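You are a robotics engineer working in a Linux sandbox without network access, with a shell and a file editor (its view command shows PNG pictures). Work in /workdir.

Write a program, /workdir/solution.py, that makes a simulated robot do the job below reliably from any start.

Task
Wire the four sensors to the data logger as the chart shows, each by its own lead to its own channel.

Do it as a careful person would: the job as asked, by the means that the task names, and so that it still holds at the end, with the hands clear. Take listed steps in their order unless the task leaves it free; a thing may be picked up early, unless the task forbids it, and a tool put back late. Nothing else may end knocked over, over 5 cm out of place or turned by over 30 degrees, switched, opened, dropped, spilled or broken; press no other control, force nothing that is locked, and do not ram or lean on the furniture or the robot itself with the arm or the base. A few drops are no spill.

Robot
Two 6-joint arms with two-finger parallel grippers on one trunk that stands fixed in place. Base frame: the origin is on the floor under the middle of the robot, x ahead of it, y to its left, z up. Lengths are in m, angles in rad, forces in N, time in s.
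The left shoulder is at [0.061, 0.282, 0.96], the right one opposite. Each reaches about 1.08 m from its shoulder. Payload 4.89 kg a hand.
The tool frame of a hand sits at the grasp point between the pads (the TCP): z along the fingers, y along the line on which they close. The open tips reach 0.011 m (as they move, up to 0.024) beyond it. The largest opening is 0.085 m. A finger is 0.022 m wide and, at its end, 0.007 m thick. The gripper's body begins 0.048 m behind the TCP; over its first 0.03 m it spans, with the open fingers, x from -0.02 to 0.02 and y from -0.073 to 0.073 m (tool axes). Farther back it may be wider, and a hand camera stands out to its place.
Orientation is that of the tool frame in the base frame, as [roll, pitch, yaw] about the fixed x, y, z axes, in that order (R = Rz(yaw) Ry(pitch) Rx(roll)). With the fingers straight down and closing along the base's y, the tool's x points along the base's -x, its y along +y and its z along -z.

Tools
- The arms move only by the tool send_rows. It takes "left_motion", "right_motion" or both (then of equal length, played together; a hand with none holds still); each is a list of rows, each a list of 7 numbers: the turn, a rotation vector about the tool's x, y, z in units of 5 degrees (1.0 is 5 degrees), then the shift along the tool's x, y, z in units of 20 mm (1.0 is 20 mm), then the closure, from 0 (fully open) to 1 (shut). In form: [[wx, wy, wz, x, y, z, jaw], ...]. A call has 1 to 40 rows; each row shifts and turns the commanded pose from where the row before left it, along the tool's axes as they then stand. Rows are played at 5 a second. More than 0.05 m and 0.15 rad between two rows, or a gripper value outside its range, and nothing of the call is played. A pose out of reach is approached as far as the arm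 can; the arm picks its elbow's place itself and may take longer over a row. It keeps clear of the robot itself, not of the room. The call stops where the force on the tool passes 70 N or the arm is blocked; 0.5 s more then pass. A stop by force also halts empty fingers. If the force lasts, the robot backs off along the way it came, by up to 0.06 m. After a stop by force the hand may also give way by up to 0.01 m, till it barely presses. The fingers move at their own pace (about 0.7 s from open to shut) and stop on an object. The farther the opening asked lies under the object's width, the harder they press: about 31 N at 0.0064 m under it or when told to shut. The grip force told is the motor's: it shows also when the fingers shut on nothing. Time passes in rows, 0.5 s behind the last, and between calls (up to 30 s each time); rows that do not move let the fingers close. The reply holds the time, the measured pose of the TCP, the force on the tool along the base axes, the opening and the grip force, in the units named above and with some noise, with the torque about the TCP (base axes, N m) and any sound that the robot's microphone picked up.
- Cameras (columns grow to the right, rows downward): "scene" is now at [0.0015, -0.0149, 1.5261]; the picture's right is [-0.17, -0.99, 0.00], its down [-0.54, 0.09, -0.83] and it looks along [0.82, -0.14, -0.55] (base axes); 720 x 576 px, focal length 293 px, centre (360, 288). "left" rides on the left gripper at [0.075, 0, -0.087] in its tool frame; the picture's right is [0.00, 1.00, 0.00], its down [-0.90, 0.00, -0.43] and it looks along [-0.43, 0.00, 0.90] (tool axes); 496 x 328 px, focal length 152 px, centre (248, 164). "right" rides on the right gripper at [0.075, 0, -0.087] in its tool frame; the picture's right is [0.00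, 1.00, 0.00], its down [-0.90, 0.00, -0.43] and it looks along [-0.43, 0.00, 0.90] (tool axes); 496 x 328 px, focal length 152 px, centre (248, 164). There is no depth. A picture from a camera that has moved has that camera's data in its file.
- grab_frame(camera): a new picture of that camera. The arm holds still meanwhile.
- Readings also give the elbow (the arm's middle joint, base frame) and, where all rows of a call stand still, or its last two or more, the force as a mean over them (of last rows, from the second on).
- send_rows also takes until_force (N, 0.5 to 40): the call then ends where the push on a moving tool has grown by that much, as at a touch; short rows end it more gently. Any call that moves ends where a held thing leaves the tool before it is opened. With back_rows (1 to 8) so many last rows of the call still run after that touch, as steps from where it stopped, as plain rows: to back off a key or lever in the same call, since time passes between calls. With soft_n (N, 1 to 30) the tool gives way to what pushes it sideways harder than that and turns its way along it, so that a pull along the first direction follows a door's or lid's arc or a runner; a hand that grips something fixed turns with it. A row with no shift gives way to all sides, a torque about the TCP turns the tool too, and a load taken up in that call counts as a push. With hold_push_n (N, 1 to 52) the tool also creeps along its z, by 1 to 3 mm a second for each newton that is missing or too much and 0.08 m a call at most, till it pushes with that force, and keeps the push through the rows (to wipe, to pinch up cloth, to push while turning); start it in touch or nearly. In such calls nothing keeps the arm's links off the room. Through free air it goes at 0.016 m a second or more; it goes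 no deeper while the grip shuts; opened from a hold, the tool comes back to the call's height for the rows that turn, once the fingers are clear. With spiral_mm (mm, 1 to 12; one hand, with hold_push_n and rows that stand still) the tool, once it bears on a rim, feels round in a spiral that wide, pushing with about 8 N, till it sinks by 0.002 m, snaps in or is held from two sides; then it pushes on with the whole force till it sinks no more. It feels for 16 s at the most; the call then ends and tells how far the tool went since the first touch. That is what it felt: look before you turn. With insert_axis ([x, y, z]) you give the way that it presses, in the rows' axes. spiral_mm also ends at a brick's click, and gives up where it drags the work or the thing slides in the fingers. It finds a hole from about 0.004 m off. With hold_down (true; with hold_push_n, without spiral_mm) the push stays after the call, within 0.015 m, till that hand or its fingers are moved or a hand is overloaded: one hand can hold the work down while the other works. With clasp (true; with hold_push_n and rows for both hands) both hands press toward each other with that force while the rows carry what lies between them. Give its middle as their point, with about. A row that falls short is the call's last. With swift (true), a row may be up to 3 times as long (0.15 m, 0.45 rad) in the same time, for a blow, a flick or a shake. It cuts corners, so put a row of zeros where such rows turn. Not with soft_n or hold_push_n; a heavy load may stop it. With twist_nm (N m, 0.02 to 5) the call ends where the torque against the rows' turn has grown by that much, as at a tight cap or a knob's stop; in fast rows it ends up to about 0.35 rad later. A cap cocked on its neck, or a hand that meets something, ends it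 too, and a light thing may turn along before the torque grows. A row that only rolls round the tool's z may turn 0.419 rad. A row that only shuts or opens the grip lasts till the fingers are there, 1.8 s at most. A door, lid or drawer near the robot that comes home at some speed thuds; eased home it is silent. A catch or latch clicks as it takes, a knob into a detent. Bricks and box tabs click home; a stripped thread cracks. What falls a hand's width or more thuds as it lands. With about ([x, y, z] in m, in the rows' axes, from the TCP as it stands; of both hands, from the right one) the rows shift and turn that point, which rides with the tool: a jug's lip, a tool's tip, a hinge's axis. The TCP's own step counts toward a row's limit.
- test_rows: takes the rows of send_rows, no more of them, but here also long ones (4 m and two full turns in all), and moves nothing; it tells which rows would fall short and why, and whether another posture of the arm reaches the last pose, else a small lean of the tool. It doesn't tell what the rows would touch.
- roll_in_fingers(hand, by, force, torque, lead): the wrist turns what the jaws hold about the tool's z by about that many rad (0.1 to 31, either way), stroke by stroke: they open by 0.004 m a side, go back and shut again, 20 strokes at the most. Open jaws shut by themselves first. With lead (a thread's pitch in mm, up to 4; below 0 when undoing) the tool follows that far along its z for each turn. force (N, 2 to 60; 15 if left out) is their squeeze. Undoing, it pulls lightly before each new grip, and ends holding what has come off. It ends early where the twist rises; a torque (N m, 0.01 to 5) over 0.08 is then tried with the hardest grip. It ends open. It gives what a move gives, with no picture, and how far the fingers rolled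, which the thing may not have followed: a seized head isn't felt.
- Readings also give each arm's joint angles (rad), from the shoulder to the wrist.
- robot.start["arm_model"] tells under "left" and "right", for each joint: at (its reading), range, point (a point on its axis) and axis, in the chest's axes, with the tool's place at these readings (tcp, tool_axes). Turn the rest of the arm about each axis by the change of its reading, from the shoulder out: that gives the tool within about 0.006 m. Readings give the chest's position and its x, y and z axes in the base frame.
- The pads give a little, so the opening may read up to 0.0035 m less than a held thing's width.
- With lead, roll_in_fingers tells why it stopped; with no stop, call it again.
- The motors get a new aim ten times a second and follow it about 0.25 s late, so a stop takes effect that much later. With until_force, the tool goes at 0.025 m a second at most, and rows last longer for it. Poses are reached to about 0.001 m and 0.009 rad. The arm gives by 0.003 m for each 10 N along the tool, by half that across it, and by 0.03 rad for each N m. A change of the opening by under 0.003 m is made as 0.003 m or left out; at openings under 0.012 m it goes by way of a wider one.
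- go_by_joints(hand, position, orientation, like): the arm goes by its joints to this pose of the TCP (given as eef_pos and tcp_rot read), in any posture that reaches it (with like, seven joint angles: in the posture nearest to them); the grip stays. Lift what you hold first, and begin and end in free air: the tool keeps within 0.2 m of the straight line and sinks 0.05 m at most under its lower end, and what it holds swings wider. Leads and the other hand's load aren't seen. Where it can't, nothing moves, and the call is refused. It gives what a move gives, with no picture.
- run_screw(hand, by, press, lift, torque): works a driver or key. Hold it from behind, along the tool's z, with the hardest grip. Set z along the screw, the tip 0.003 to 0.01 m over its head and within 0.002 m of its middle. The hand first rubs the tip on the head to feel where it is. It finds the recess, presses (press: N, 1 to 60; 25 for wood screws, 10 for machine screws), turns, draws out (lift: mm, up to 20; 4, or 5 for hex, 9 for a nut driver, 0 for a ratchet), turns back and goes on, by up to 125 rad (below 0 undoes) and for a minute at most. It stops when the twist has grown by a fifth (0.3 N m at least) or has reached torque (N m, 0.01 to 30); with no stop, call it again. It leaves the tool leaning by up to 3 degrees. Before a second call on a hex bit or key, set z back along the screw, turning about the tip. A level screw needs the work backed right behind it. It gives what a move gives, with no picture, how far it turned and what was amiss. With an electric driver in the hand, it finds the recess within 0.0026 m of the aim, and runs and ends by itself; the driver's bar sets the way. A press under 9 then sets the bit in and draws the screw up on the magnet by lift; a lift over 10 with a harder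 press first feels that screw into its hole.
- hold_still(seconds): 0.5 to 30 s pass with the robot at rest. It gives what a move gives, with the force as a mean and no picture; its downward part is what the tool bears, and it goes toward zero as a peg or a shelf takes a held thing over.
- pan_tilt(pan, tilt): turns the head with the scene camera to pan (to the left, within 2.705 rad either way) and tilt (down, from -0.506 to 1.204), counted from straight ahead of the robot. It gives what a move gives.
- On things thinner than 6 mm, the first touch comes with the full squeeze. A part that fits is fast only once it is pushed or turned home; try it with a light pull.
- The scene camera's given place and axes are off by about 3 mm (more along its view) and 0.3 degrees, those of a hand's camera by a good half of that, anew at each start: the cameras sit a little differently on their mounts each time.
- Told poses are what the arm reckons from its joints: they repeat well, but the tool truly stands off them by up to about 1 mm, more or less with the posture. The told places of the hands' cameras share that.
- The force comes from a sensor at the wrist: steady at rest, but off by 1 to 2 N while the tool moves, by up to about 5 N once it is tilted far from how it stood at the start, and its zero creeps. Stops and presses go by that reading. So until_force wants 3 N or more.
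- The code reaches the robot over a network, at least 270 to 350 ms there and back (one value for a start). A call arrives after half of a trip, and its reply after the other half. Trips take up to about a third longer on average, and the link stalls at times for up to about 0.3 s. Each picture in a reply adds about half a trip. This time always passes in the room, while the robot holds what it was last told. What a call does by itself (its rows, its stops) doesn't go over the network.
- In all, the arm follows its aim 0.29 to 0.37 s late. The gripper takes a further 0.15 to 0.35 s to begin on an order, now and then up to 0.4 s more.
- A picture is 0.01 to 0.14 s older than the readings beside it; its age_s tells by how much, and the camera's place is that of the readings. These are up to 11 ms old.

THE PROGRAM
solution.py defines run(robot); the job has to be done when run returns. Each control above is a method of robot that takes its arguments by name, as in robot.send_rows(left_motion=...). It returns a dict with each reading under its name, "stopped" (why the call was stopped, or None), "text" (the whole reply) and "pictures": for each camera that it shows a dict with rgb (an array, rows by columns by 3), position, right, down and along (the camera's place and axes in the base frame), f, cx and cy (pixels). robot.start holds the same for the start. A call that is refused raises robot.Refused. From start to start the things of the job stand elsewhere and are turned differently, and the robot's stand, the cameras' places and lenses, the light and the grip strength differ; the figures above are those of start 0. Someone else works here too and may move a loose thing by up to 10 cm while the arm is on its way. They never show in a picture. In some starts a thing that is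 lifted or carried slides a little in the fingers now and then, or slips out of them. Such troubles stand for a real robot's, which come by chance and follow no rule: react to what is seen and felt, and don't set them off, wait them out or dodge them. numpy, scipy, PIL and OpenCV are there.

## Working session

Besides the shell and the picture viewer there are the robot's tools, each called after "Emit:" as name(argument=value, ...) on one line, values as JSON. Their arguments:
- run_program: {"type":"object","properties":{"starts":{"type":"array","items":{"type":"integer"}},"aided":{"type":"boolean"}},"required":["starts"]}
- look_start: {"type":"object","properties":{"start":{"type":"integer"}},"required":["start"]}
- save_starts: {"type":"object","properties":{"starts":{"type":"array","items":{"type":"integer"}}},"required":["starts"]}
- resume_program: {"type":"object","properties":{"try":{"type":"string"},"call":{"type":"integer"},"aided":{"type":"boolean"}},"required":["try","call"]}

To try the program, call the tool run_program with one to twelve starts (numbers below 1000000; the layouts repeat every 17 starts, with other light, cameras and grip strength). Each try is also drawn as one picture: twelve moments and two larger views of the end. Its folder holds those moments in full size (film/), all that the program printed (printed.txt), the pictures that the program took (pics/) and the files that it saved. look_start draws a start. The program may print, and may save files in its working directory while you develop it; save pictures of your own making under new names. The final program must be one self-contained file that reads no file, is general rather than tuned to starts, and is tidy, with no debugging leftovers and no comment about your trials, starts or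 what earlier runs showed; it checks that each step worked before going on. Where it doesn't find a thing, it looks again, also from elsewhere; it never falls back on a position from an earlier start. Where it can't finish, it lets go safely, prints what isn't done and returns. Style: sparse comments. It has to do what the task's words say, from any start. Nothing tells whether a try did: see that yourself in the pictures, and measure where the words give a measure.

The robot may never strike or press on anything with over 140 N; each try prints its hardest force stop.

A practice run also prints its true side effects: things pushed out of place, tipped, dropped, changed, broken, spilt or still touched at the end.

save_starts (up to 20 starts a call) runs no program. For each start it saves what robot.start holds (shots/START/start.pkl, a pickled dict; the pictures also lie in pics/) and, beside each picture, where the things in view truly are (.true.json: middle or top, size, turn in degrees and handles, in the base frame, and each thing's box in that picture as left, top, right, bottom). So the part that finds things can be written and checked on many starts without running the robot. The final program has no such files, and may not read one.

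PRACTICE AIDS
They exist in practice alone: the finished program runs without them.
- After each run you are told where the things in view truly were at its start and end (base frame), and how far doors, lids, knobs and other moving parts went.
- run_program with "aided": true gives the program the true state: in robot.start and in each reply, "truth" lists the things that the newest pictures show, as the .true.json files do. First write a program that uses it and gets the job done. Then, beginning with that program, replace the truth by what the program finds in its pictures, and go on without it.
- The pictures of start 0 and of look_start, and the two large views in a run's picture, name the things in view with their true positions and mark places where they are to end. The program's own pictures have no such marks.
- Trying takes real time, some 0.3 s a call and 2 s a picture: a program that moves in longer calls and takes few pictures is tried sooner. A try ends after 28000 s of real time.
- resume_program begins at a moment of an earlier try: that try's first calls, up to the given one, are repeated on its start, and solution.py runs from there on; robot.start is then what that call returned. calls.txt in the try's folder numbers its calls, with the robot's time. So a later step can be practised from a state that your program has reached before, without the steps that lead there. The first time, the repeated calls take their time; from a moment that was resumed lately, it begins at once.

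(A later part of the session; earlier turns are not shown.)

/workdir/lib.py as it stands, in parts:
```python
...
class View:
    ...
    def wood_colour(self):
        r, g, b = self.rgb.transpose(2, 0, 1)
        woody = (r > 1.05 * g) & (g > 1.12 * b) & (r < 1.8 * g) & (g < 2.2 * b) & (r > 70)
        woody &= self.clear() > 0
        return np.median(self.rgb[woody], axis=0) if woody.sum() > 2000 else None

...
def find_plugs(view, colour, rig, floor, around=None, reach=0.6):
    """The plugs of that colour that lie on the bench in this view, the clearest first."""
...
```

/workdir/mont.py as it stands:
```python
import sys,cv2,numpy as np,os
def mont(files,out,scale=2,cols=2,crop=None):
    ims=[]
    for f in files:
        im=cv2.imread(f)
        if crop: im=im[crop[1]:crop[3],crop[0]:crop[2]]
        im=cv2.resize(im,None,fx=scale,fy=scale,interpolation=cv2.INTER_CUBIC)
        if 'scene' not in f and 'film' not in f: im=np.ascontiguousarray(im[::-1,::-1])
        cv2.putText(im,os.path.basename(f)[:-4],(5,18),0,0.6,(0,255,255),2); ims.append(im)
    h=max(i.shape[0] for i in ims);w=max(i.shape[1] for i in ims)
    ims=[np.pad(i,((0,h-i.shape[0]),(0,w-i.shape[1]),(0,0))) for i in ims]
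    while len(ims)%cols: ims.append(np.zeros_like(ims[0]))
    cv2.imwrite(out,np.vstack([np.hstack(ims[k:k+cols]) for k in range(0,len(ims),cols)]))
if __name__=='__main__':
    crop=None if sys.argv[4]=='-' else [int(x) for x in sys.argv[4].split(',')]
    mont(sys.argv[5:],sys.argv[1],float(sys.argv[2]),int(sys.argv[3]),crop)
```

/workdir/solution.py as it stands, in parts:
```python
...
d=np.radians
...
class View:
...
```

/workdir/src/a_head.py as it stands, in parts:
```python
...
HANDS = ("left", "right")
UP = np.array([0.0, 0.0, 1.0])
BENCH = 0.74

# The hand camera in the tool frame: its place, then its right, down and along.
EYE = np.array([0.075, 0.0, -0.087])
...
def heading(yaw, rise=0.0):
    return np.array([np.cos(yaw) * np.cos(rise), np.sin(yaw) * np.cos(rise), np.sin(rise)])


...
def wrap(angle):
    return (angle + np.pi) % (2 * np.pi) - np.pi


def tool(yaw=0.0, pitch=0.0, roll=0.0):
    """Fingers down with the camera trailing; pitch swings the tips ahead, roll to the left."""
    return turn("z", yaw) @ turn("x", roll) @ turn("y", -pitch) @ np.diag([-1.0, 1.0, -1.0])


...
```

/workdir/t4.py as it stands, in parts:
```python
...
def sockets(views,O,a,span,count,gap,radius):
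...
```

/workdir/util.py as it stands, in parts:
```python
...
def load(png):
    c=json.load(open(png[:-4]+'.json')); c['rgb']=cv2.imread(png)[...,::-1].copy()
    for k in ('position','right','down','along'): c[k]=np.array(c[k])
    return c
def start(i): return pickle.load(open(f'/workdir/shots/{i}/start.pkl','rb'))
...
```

View /workdir/v/all.png

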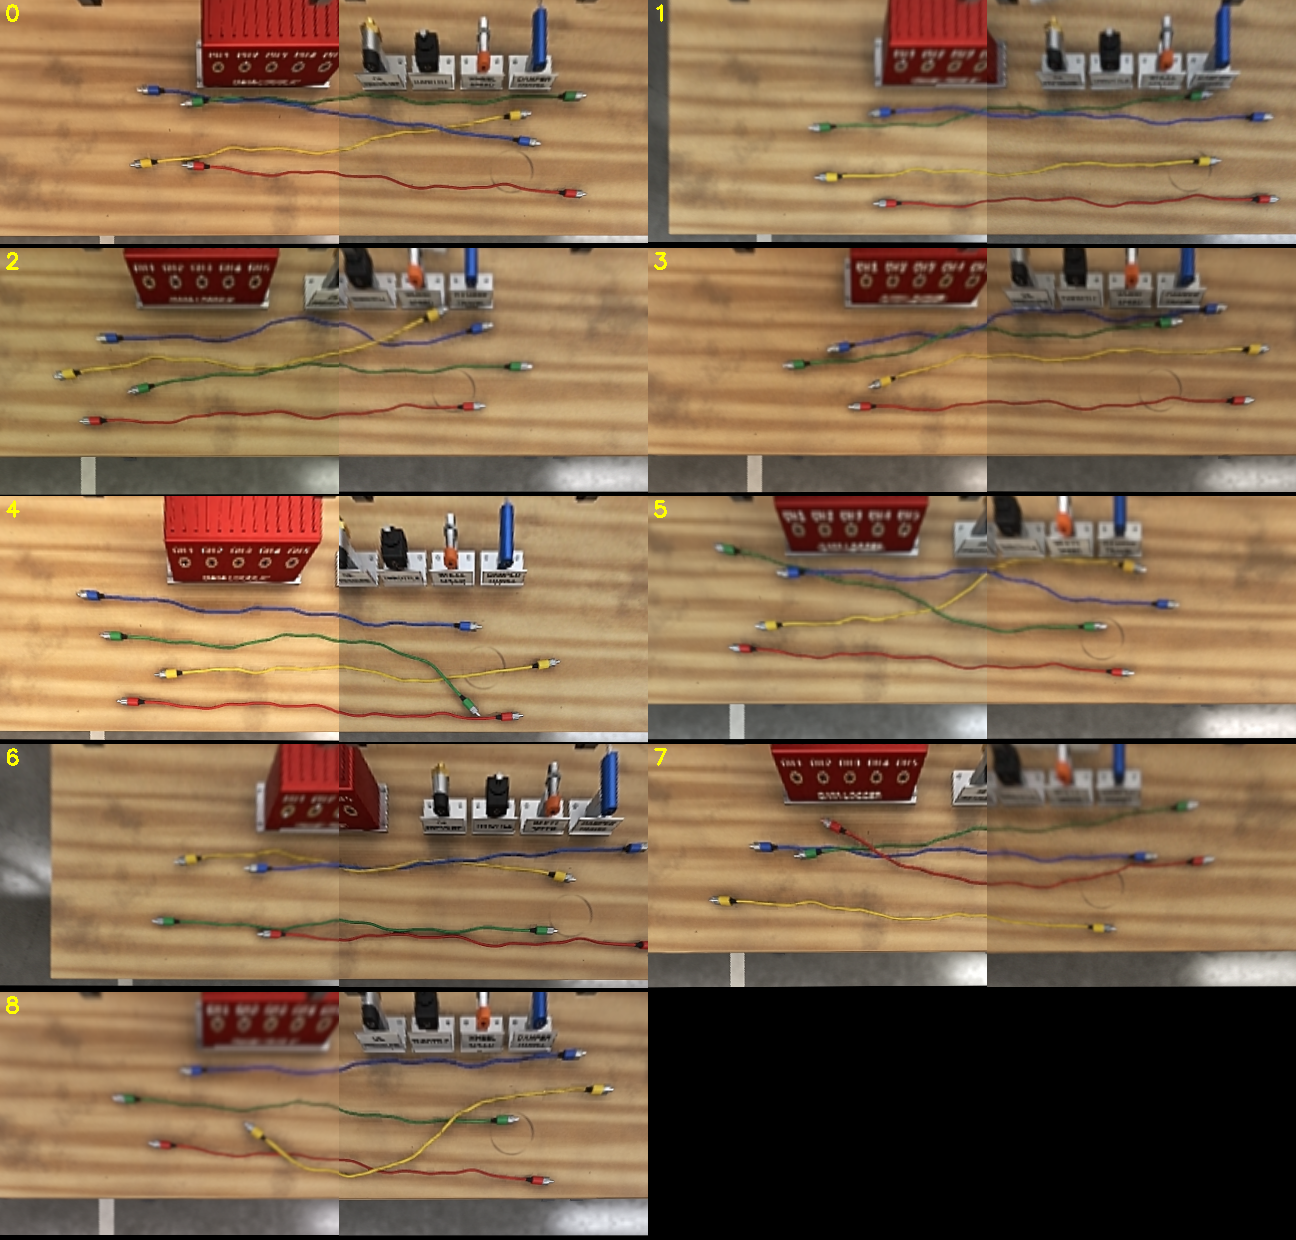

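```bash
cd /workdir; cat > src/f_arms.py <<'E'
# ---------------------------------------------------------------- arms

class Arms:
    """Both hands. A pose is the TCP's x, y, z, then the tool's yaw, pitch and roll."""

    def __init__(self, robot):
        self.robot, self.reply = robot, robot.start
        self.gap = dict.fromkeys(HANDS, STROKE)
        self.yaw = dict.fromkeys(HANDS, 0.0)

    def pose(self, hand):
        R = Rotation.from_euler("xyz", self.reply[f"{hand}_tcp_rot"]).as_matrix()
        yaw, roll, pitch = Rotation.from_matrix(R @ tool()).as_euler("ZXY")
        self.yaw[hand] += wrap(yaw - self.yaw[hand])
        return np.array([*self.reply[f"{hand}_eef_pos"], self.yaw[hand], -pitch, roll])

    def force(self, hand):
        return np.array(self.reply[f"{hand}_wrist_force"])

    def opening(self, hand):
        return self.reply[f"{hand}_opening"]

    def rows(self, hand, poses, step):
        rows, last = [], self.pose(hand)
        for pose in poses:
            change = np.subtract(pose, last)
            count = int(max(np.linalg.norm(change[:3]) / step, np.abs(change[3:]).sum() / (4 * step))) + 1
            for _ in range(count):
                R, last = tool(*last[3:]), last + change / count
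                spin = Rotation.from_matrix(R.T @ tool(*last[3:])).as_rotvec(degrees=True)
                rows.append([*spin / 5, *R.T @ change[:3] / count / 0.02])
        return rows

    def play(self, paths, step=0.03, rest=1, **options):
        """Takes each hand through its poses; tells whether nothing stopped them."""
        rows = {hand: self.rows(hand, poses, step) for hand, poses in paths.items()}
        count = max(map(len, rows.values())) + rest
        for first in range(0, count, 40):
            motions = {f"{hand}_motion": [[*map(float, row), float(1 - self.gap[hand] / STROKE)]
                                          for row in (own + [[0] * 6] * count)[first:min(first + 40, count)]]
                       for hand, own in rows.items()}
            self.reply = self.robot.send_rows(**motions, **options)
            for hand in paths:
                self.pose(hand)
            if self.reply["stopped"]:
                return False
        return True

    def move(self, hand, *poses, **options):
        return self.play({hand: poses}, **options)

    def shift(self, hand, by, **options):
        return self.move(hand, self.pose(hand) + [*by, 0, 0, 0], **options)

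    def grip(self, hand, gap):
        self.gap[hand] = gap
        self.move(hand, rest=5)

    def picture(self, hand):
        return self.robot.grab_frame(camera=hand)["pictures"][hand]


E
python3 - <<'E'
s=open('/workdir/src/a_head.py').read()
s=s.replace("BENCH = 0.74\n","BENCH = 0.74\nSTROKE = 0.085\n")
open('/workdir/src/a_head.py','w').write(s)
E
cat > dev.py <<'E'


# ---- development hooks
import time as _time
np.set_printoptions(suppress=True, linewidth=200, precision=4)
def _rep(a, h, tag=''):
    r=a.reply
    extra=[l for l in r['text'].split('\n') if not l.startswith(('time','left_','right_','chest','head','left j','right j'))]
    print(f"{tag} t={r['time']} p={a.pose(h)} F={r[h+'_wrist_force']} w={r[h+'_opening']} g={r[h+'_finger_force']} stop={r['stopped']}",extra)
def _things(x):
    t=x.get('truth',[])
    return t['things'] if isinstance(t,dict) else t
def _truth(a,h,colour,near):
    x=a.robot.grab_frame(camera=h)
    ts=[t for t in _things(x) if t['name']==colour+' plug']
    if not ts: return None
    t=min(ts,key=lambda t:np.linalg.norm(np.array(t['centre'])-near))
    print('   truth',t['name'],t['centre'],t.get('yaw'),t.get('tilt')); return np.array(t['centre'])
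E
cat > exp1.py <<'E'
def run(robot):
    a=Arms(robot); d=np.radians
    a.play({'left':[[0.72,0.3,1.0,0,d(15),0]],'right':[[0.76,-0.25,0.95,0,d(15),0]]})
    x=robot.grab_frame(camera='right')
    ts=[t for t in _things(x) if 'plug' in t['name'] and t['centre'][1]<-0.1]
    t=max(ts,key=lambda t:t['centre'][0]); c=np.array(t['centre']); col=t['name'].split()[0]
    v=View(x['pictures']['right']); v.wood=v.wood_colour()
    x0=0.9 if c[0]>0.85 else 0.85; y0=0.205 if x0>0.87 else 0.055
    rig=Rig(np.array([[x0,y0+k*0.039,0.788] for k in (2,1,0,-1,-2)]),np.array([[x0,y0-0.21-k*0.082,0.788] for k in range(4)]))
    p=min(find_plugs(v,col,rig,0.74),key=lambda p:np.linalg.norm(p.middle-c)); print(c,p)
    yaw=p.yaw+np.pi/2; h='right'
    at=c-0.006*heading(yaw)-0.002*p.axis
    a.gap[h]=0.046
    a.move(h,[at[0],at[1],0.86,yaw,0,0]); _rep(a,h,'hover'); _truth(a,h,col,c)
    a.move(h,[at[0],at[1],0.785,yaw,0,0],until_force=6); _rep(a,h,'low')
    a.move(h,[at[0],at[1],0.74+0.0105+0.0225,yaw,0,0],until_force=4,step=0.002); _rep(a,h,'down'); _truth(a,h,col,c)
    a.grip(h,0.02); _rep(a,h,'grip'); _truth(a,h,col,c)
    a.shift(h,[0,0,0.004]); _rep(a,h,'up'); _truth(a,h,col,c)
    a.shift(h,[-0.07,0,0],until_force=8); _rep(a,h,'back'); _truth(a,h,col,c)
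    a.shift(h,[0,0,-0.004]); a.grip(h,0.05); a.shift(h,[0,0,0.09]); c=_truth(a,h,col,c)
    # ordinary grasp and spiral insertion, 3 mm off
    v=View(a.picture(h)); v.wood=v.wood_colour()
    p=min(find_plugs(v,col,rig,0.74),key=lambda p:np.linalg.norm(p.middle-c)); print(c,p)
    at=c-0.006*p.axis; a.gap[h]=0.024
    a.move(h,[at[0],at[1],0.86,p.yaw,0,0]); _truth(a,h,col,c)
    a.move(h,[at[0],at[1],0.78,p.yaw,0,0]); 
    a.move(h,[at[0],at[1],0.762,p.yaw,0,0],until_force=4,step=0.002); _rep(a,h,'down')
    a.shift(h,[0,0,0.001]); _rep(a,h,'down')
    a.grip(h,0); _rep(a,h,'grip'); _truth(a,h,col,c); dz=a.pose(h)[2]-0.747
    s=rig.sockets[h][{'green':0,'yellow':1,'blue':2,'red':3}[col]]
    a.move(h,a.pose(h)+[0,0,0.06,0,0,0],[s[0]-0.05,s[1],0.84,0,0,0],step=0.015); _rep(a,h,'carry'); _truth(a,h,col,s)
    for _ in range(2): a.move(h,[s[0]-0.035,s[1]+0.003,s[2]+dz,0,0,0],step=0.015,rest=2)
    _rep(a,h,'stage'); _truth(a,h,col,s)
    a.move(h,rest=3,hold_push_n=30,spiral_mm=5,insert_axis=[-1,0,0]); _rep(a,h,'spiral'); _truth(a,h,col,s)
    a.move(h,rest=3); _rep(a,h,'still')
    a.grip(h,0.024); _rep(a,h,'open'); 
    a.shift(h,[0,0,0.06]); _rep(a,h,'up'); _truth(a,h,col,s)
E
cat src/[a-f]_*.py dev.py exp1.py > solution.py
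```

```text
(no output)
```

Emit:
run_program(starts=[1,2], aided=true)

```text
start 1: the program ran to its end; ended at 72 s after 36 calls; force stops 0; side effects: none; picture: runs/007_start1/film.png
truly, at the start (base frame, m): green lead middle [0.807, -0.064, 0.743]; green plug middle [0.781, 0.255, 0.747], turned -176.0 degrees; green plug middle [0.833, -0.383, 0.747], turned -175.0 degrees; yellow lead middle [0.711, -0.076, 0.743]; yellow plug middle [0.697, 0.244, 0.747], turned -178.0 degrees; yellow plug middle [0.724, -0.397, 0.747], turned 180.0 degrees; blue lead middle [0.802, -0.165, 0.744]; blue plug middle [0.805, 0.156, 0.747], turned -176.0 degrees; blue plug middle [0.798, -0.486, 0.747], turned 0.0 degrees; red lead middle [0.657, -0.175, 0.743]; red plug middle [0.653, 0.146, 0.747], turned 180.0 degrees; red plug middle [0.66, -0.496, 0.747], turned -180.0 degrees
truly, at the end (base frame, m): green lead middle [0.765, -0.01, 0.753]; green plug middle [0.777, 0.269, 0.747], turned 4.0 degrees; green plug middle [0.836, -0.155, 0.788], turned 92.0 degrees; yellow lead middle [0.711, -0.076, 0.743]; yellow plug middle [0.697, 0.244, 0.747], turned -178.0 degrees; yellow plug middle [0.724, -0.397, 0.747], turned -178.0 degrees; blue lead middle [0.783, -0.165, 0.744]; blue plug middle [0.802, 0.153, 0.747], turned 4.0 degrees; blue plug middle [0.791, -0.481, 0.747], turned -164.0 degrees; red lead middle [0.657, -0.175, 0.743]; red plug middle [0.653, 0.146, 0.747], turned 180.0 degrees; red plug middle [0.66, -0.496, 0.747], turned -180.0 degrees; channel chart middle [1.146, -0.274, 0.873], turned -73.0 degrees
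 p=[ 0.8272 -0.3814  0.777   0.1346  0.002  -0.0016] F=[0.1, -0.7, -0.3] w=0.0279 g=29.2 stop=None []
   truth green plug [0.833, -0.381, 0.749] 129.0 92
back t=23.2 p=[ 0.7575 -0.3815  0.7786  0.1326  0.005  -0.0016] F=[1.0, -0.8, 3.8] w=0.0279 g=29.1 stop=None []
   truth green plug [0.763, -0.381, 0.751] 132.0 92
   truth green plug [0.752, -0.38, 0.747] -16.0 90
[ 0.752 -0.38   0.747] Plug(colour='green', middle=array([ 0.7538, -0.3798,  0.747 ]), yaw=np.float64(-1.8381756564325515), rise=0.0, match=np.float32(0.95637006))
   truth green plug [0.752, -0.38, 0.747] -16.0 90
down t=41.3 p=[ 0.7535 -0.3741  0.7686 -1.8396 -0.004   0.0016] F=[-0.5, -0.4, 2.2] w=0.0237 g=0.0 stop=stopped in row 9 (right hand): the force on the tool changed by as much as was asked; the commanded pose now lies on the row's line, as far along as the tool got ["stopped in row 9 (right hand): the force on the tool changed by as much as was asked; the commanded pose now lies on the row's line, as far along as the tool got"]
down t=42.9 p=[ 0.7535 -0.3741  0.7692 -1.8396 -0.005   0.0016] F=[0.2, -0.5, 0.2] w=0.0237 g=0.0 stop=None []
grip t=45.5 p=[ 0.7534 -0.374   0.769  -1.8396  0.004   0.0006] F=[0.1, -0.3, 0.2] w=0.0141 g=30.3 stop=None []
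   truth green plug [0.752, -0.38, 0.747] 15.0 90
carry t=54.3 p=[ 0.7986 -0.1552  0.8421 -0.0016  0.      0.0016] F=[-0.2, -0.7, 0.3] w=0.0141 g=30.3 stop=None []
   truth green plug [0.804, -0.155, 0.82] 40.0 90
stage t=58.8 p=[ 0.8148 -0.1516  0.8099 -0.0016 -0.002   0.0016] F=[-0.1, -0.4, 0.0] w=0.0141 g=30.1 stop=None []
   truth green plug [0.82, -0.152, 0.788] 36.0 90
spiral t=65.0 p=[ 0.8358 -0.1541  0.8109 -0.0013 -0.1761 -0.0242] F=[-1.3, -0.9, 2.2] w=0.0141 g=29.6 stop=stopped in row 3 (right hand): it sank and bears again, or is held from two sides; the commanded pose is now the measured one ['the right tool went since the first touch: [0.0137, 0.0, 0.0005]', 'heard: snap', 'stopped in row 3 (right hand): it sank and bears again, or is held from two sides; the commanded pose is now the measured one']
   truth green plug [0.836, -0.155, 0.788] 91.0 90
still t=67.1 p=[ 0.8357 -0.1541  0.8109 -0.0002 -0.1741 -0.0252] F=[-1.0, -0.9, 2.6] w=0.0141 g=29.9 stop=None []
open t=69.6 p=[ 0.8357 -0.154   0.8109 -0.0002 -0.1741 -0.0252] F=[-0.1, -0.5, -0.1] w=0.024 g=0.1 stop=None []
up t=71.5 p=[ 0.8366 -0.1545  0.8699 -0.0013 -0.1751 -0.0242] F=[0.3, -0.2, -0.6] w=0.024 g=0.1 stop=None []
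   truth green plug [0.836, -0.155, 0.788] 92.0 90

start 2: the program ran to its end; ended at 82 s after 36 calls; force stops 0; side effects: none; picture: runs/007_start2/film.png
truly, at the start (base frame, m): green lead middle [0.792, -0.01, 0.743]; green plug middle [0.761, 0.308, 0.747], turned -166.0 degrees; green plug middle [0.798, -0.33, 0.747], turned 179.0 degrees; yellow lead middle [0.817, 0.116, 0.744]; yellow plug middle [0.786, 0.433, 0.747], turned -169.0 degrees; yellow plug middle [0.886, -0.192, 0.747], turned 20.0 degrees; blue lead middle [0.856, 0.046, 0.743]; blue plug middle [0.846, 0.361, 0.747], turned 1.0 degrees; blue plug middle [0.862, -0.266, 0.747], turned -165.0 degrees; red lead middle [0.719, 0.068, 0.743]; red plug middle [0.708, 0.389, 0.747], turned -179.0 degrees; red plug middle [0.731, -0.252, 0.747], turned -178.0 degrees
truly, at the end (base frame, m): green lead middle [0.792, -0.01, 0.743]; green plug middle [0.761, 0.308, 0.747], turned -166.0 degrees; green plug middle [0.798, -0.33, 0.747], turned -180.0 degrees; yellow lead middle [0.815, 0.12, 0.744]; yellow plug middle [0.785, 0.436, 0.747], turned -168.0 degrees; yellow plug middle [0.881, -0.188, 0.747], turned -3.0 degrees; blue lead middle [0.856, 0.046, 0.743]; blue plug middle [0.846, 0.361, 0.747], turned 1.0 degrees; blue plug middle [0.862, -0.267, 0.747], turned -166.0 degrees; red lead middle [0.719, 0.068, 0.743]; red plug middle [0.708, 0.389, 0.747], turned -179.0 degrees; red plug middle [0.731, -0.252, 0.747], turned -178.0 degrees; channel chart middle [1.133, -0.026, 0.873], turned -103.0 degrees
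.3476  0.005   0.0036] F=[-0.5, -0.4, 6.8] w=0.02 g=0.0 stop=None []
   truth yellow plug [0.885, -0.188, 0.747] 28.0 90
up t=18.1 p=[ 0.8797 -0.1926  0.778   0.3476  0.001   0.0016] F=[0.2, 0.1, 0.6] w=0.02 g=0.0 stop=None []
   truth yellow plug [0.884, -0.188, 0.747] 28.0 90
back t=22.7 p=[ 0.8101 -0.1925  0.7771  0.3476  0.001   0.0016] F=[0.3, 0.3, 0.2] w=0.02 g=0.0 stop=None []
   truth yellow plug [0.881, -0.188, 0.747] -3.0 88
   truth yellow plug [0.881, -0.188, 0.747] -3.0 88
[ 0.881 -0.188  0.747] Plug(colour='yellow', middle=array([ 0.88  , -0.1849,  0.747 ]), yaw=np.float64(-1.1355642557635477), rise=0.0, match=np.float32(0.951441))
   truth yellow plug [0.881, -0.188, 0.747] -3.0 88
down t=38.4 p=[ 0.875  -0.1845  0.7835 -1.1356 -0.      0.0016] F=[-10.0, -1.9, 2.2] w=0.0229 g=0.1 stop=stopped in row 3 (right hand): the force on the tool changed by as much as was asked; the commanded pose now lies on the row's line, as far along as the tool got ["stopped in row 3 (right hand): the force on the tool changed by as much as was asked; the commanded pose now lies on the row's line, as far along as the tool got"]
down t=39.8 p=[ 0.8752 -0.1843  0.7836 -1.1376 -0.     -0.0016] F=[-13.3, -3.7, 1.1] w=0.0221 g=0.1 stop=None []
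grip t=42.5 p=[ 0.8783 -0.1833  0.7857 -1.1376 -0.     -0.0016] F=[-0.5, 0.3, 0.1] w=0.0 g=23.5 stop=None []
   truth yellow plug [0.881, -0.188, 0.747] -3.0 88
carry t=48.9 p=[ 0.8504 -0.0869  0.8402  0.0004  0.004  -0.0016] F=[-0.1, 0.1, -0.2] w=0.0 g=23.5 stop=None []
   truth yellow plug [0.881, -0.188, 0.747] -3.0 88
stage t=53.0 p=[ 0.8652 -0.0837  0.8271 -0.0006  0.003  -0.0016] F=[-0.3, 0.3, 0.2] w=0.0 g=23.9 stop=None []
   truth yellow plug [0.881, -0.188, 0.747] -3.0 88
spiral t=74.8 p=[ 0.9105 -0.0804  0.8301  0.0006 -0.007   0.0016] F=[-10.3, 0.6, 0.5] w=0.0 g=23.8 stop=None ['the right tool went since the first touch: [0.0093, 0.0041, 0.0032]']
   truth yellow plug [0.881, -0.188, 0.747] -3.0 88
still t=76.9 p=[ 0.9105 -0.0804  0.8301  0.0006 -0.007   0.0016] F=[-10.1, 0.5, 0.7] w=0.0 g=23.2 stop=None []
open t=79.9 p=[ 0.9104 -0.0806  0.8302  0.0006 -0.007   0.0016] F=[-0.2, 0.2, 0.2] w=0.0239 g=0.1 stop=None []
up t=81.3 p=[ 0.9113 -0.0814  0.8595  0.0004  0.007   0.0036] F=[-0.3, 0.6, 0.3] w=0.0239 g=0.0 stop=None ['right hand out of reach, approached as far as the arm can: row 2 (row 2: joint 3 at its end (1 is at the shoulder); short by 0.01 m and 0.0 rad)']
   truth yellow plug [0.881, -0.188, 0.747] -3.0 88
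```

```bash
cd /workdir; for s in 1 2; do head -12 runs/007_start$s/printed.txt | cut -c1-190; echo; done; ls runs/007_start2/pics | tr '\n' ' '; python3 - <<'E'
import pickle,json
s=pickle.load(open('/workdir/shots/0/start.pkl','rb'))
print(json.dumps(s['arm_model']['right']))
E
```

```text
[ 0.833 -0.383  0.747] Plug(colour='green', middle=array([ 0.8366, -0.3824,  0.747 ]), yaw=np.float64(-1.4407422735573459), rise=0.0, match=np.float32(0.9128929))
hover t=6.1 p=[ 0.8271 -0.3816  0.8608  0.1256 -0.002  -0.0016] F=[0.0, 0.1, 0.1] w=0.0465 g=0.2 stop=None []
   truth green plug [0.833, -0.383, 0.747] -175.0 90
low t=11.0 p=[ 0.8268 -0.3822  0.785   0.1346 -0.     -0.0016] F=[0.3, -0.4, 0.5] w=0.0459 g=0.0 stop=None []
down t=13.8 p=[ 0.8274 -0.381   0.7732  0.1346 -0.     -0.0016] F=[0.0, -0.1, 0.8] w=0.0459 g=0.1 stop=None []
   truth green plug [0.833, -0.383, 0.747] -175.0 90
grip t=16.8 p=[ 0.8274 -0.3814  0.7749  0.1326  0.005  -0.0016] F=[1.2, -1.3, 3.9] w=0.0279 g=29.4 stop=None []
   truth green plug [0.833, -0.381, 0.748] 133.0 92
up t=18.7 p=[ 0.8272 -0.3814  0.777   0.1346  0.002  -0.0016] F=[0.1, -0.7, -0.3] w=0.0279 g=29.2 stop=None []
   truth green plug [0.833, -0.381, 0.749] 129.0 92
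back t=23.2 p=[ 0.7575 -0.3815  0.7786  0.1326  0.005  -0.0016] F=[1.0, -0.8, 3.8] w=0.0279 g=29.1 stop=None []
   truth green plug [0.763, -0.381, 0.751] 132.0 92

[ 0.886 -0.192  0.747] Plug(colour='yellow', middle=array([ 0.8841, -0.1883,  0.747 ]), yaw=np.float64(-1.22373303282283), rise=0.0, match=np.float32(0.8101291))
hover t=5.7 p=[ 0.8793 -0.192   0.8598  0.3476 -0.001   0.0016] F=[-0.4, 0.0, -0.1] w=0.046 g=0.0 stop=None []
   truth yellow plug [0.886, -0.192, 0.747] 20.0 89
low t=10.5 p=[ 0.8797 -0.1923  0.785   0.3476 -0.001   0.0016] F=[0.1, 0.2, 0.2] w=0.046 g=0.0 stop=None []
down t=13.1 p=[ 0.8797 -0.1923  0.7737  0.3476 -0.001   0.0016] F=[0.2, 0.4, 0.3] w=0.046 g=0.0 stop=None []
   truth yellow plug [0.886, -0.192, 0.747] 19.0 89
grip t=16.1 p=[ 0.8806 -0.1923  0.7778  0.3476  0.005   0.0036] F=[-0.5, -0.4, 6.8] w=0.02 g=0.0 stop=None []
   truth yellow plug [0.885, -0.188, 0.747] 28.0 90
up t=18.1 p=[ 0.8797 -0.1926  0.778   0.3476  0.001   0.0016] F=[0.2, 0.1, 0.6] w=0.02 g=0.0 stop=None []
   truth yellow plug [0.884, -0.188, 0.747] 28.0 90
back t=22.7 p=[ 0.8101 -0.1925  0.7771  0.3476  0.001   0.0016] F=[0.3, 0.3, 0.2] w=0.02 g=0.0 stop=None []
   truth yellow plug [0.881, -0.188, 0.747] -3.0 88

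000_left.json 000_left.png 000_right.json 000_right.png 000_scene.json 000_scene.png 002_right.json 002_right.png 005_right.json 005_right.png 009_right.json 009_right.png 011_right.json 011_right.png 013_right.json 013_right.png 016_right.json 016_right.png 021_right.json 021_right.png 022_right.json 022_right.png 025_right.json 025_right.png 032_right.json 032_right.png 035_right.json 035_right.png 038_right.json 038_right.png 041_right.json 041_right.png 046_right.json 046_right.png {"at": [0.12479, -0.02723, 0.0, 1.80345, 1.77483, 1.57027, 0.12462], "range": [[-2.96706, 2.96706], [-1.65806, 1.95477], [0.0, 0.0], [0.03491, 2.86234], [-1.15192, 4.76475], [-2.96706, 2.96706], [-3.05433, 3.05433]], "point": [[0.06, -0.42, 0.0], [0.0428, -0.2831, 0.0], [0.0428, -0.2831, 0.0], [0.0477, -0.4145, 0.4248], [0.4284, -0.3667, 0.3449], [0.4126, -0.2407, 0.3449], [0.5117, -0.2282, 0.2447]], "axis": [[0.0, 0.0, 1.0], [-0.1245, 0.9922, 0.0], [0.0, 0.0, 0.0], [-0.1245, 0.9922, 0.0], [0.1245, -0.9922, 0.0], [-0.9922, -0.1245, 0.0014], [-0.0014, 0.0003, -1.0]], "slides": [false, false, false, false, false, false, false], "tcp": [0.5115, -0.2282, 0.1027], "tool_axes": [[-1.0, -0.0002, 0.0014], [-0.0002, 1.0, 0.0003], [-0.0014, 0.0003, -1.0]]}
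```

```bash
cd /workdir; ls runs/007_start1/pics/*.png | tr '\n' ' '; p=runs/007_start1/pics; python3 mont.py v/a.png 2.2 4 178,90,318,260 $p/011_right.png $p/025_right.png $p/032_right.png $p/035_right.png $p/038_right.png $p/041_right.png $p/046_right.png runs/007_start2/pics/011_right.png
```

```text
runs/007_start1/pics/000_left.png runs/007_start1/pics/000_right.png runs/007_start1/pics/000_scene.png runs/007_start1/pics/002_right.png runs/007_start1/pics/005_right.png runs/007_start1/pics/009_right.png runs/007_start1/pics/011_right.png runs/007_start1/pics/013_right.png runs/007_start1/pics/016_right.png runs/007_start1/pics/022_right.png runs/007_start1/pics/023_right.png runs/007_start1/pics/026_right.png runs/007_start1/pics/032_right.png runs/007_start1/pics/035_right.png runs/007_start1/pics/038_right.png runs/007_start1/pics/041_right.png runs/007_start1/pics/046_right.png [ WARN:0@0.016] global loadsave.cpp:275 findDecoder imread_('runs/007_start1/pics/025_right.png'): can't open/read file: check file path/integrity
Traceback (most recent call last):
  File "/workdir/mont.py", line 16, in <module>
    mont(sys.argv[5:],sys.argv[1],float(sys.argv[2]),int(sys.argv[3]),crop)
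    ~~~~^^^^^^^^^^^^^^^^^^^^^^^^^^^^^^^^^^^^^^^^^^^^^^^^^^^^^^^^^^^^^^^^^^^
  File "/workdir/mont.py", line 6, in mont
    if crop: im=im[crop[1]:crop[3],crop[0]:crop[2]]
                ~~^^^^^^^^^^^^^^^^^^^^^^^^^^^^^^^^^
TypeError: 'NoneType' object is not subscriptable
```

View /workdir/v/a.png

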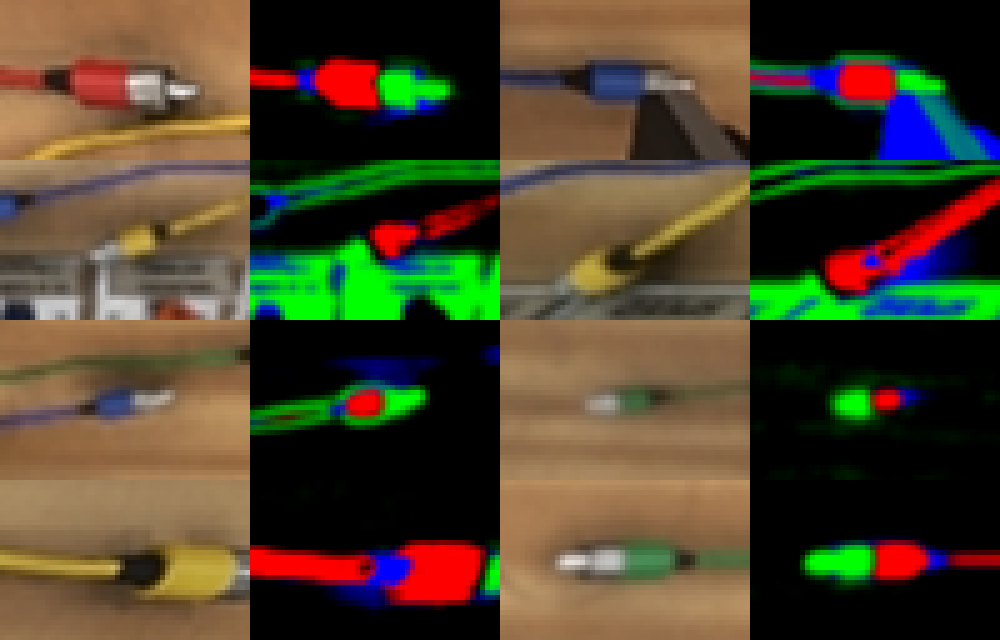

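```bash
cd /workdir; rm v/*; p=runs/007_start1/pics; python3 mont.py v/a.png 2.2 4 178,90,318,260 $p/011_right.png $p/023_right.png $p/032_right.png $p/035_right.png $p/038_right.png $p/041_right.png $p/046_right.png runs/007_start2/pics/011_right.png
```

```text
(no output)
```

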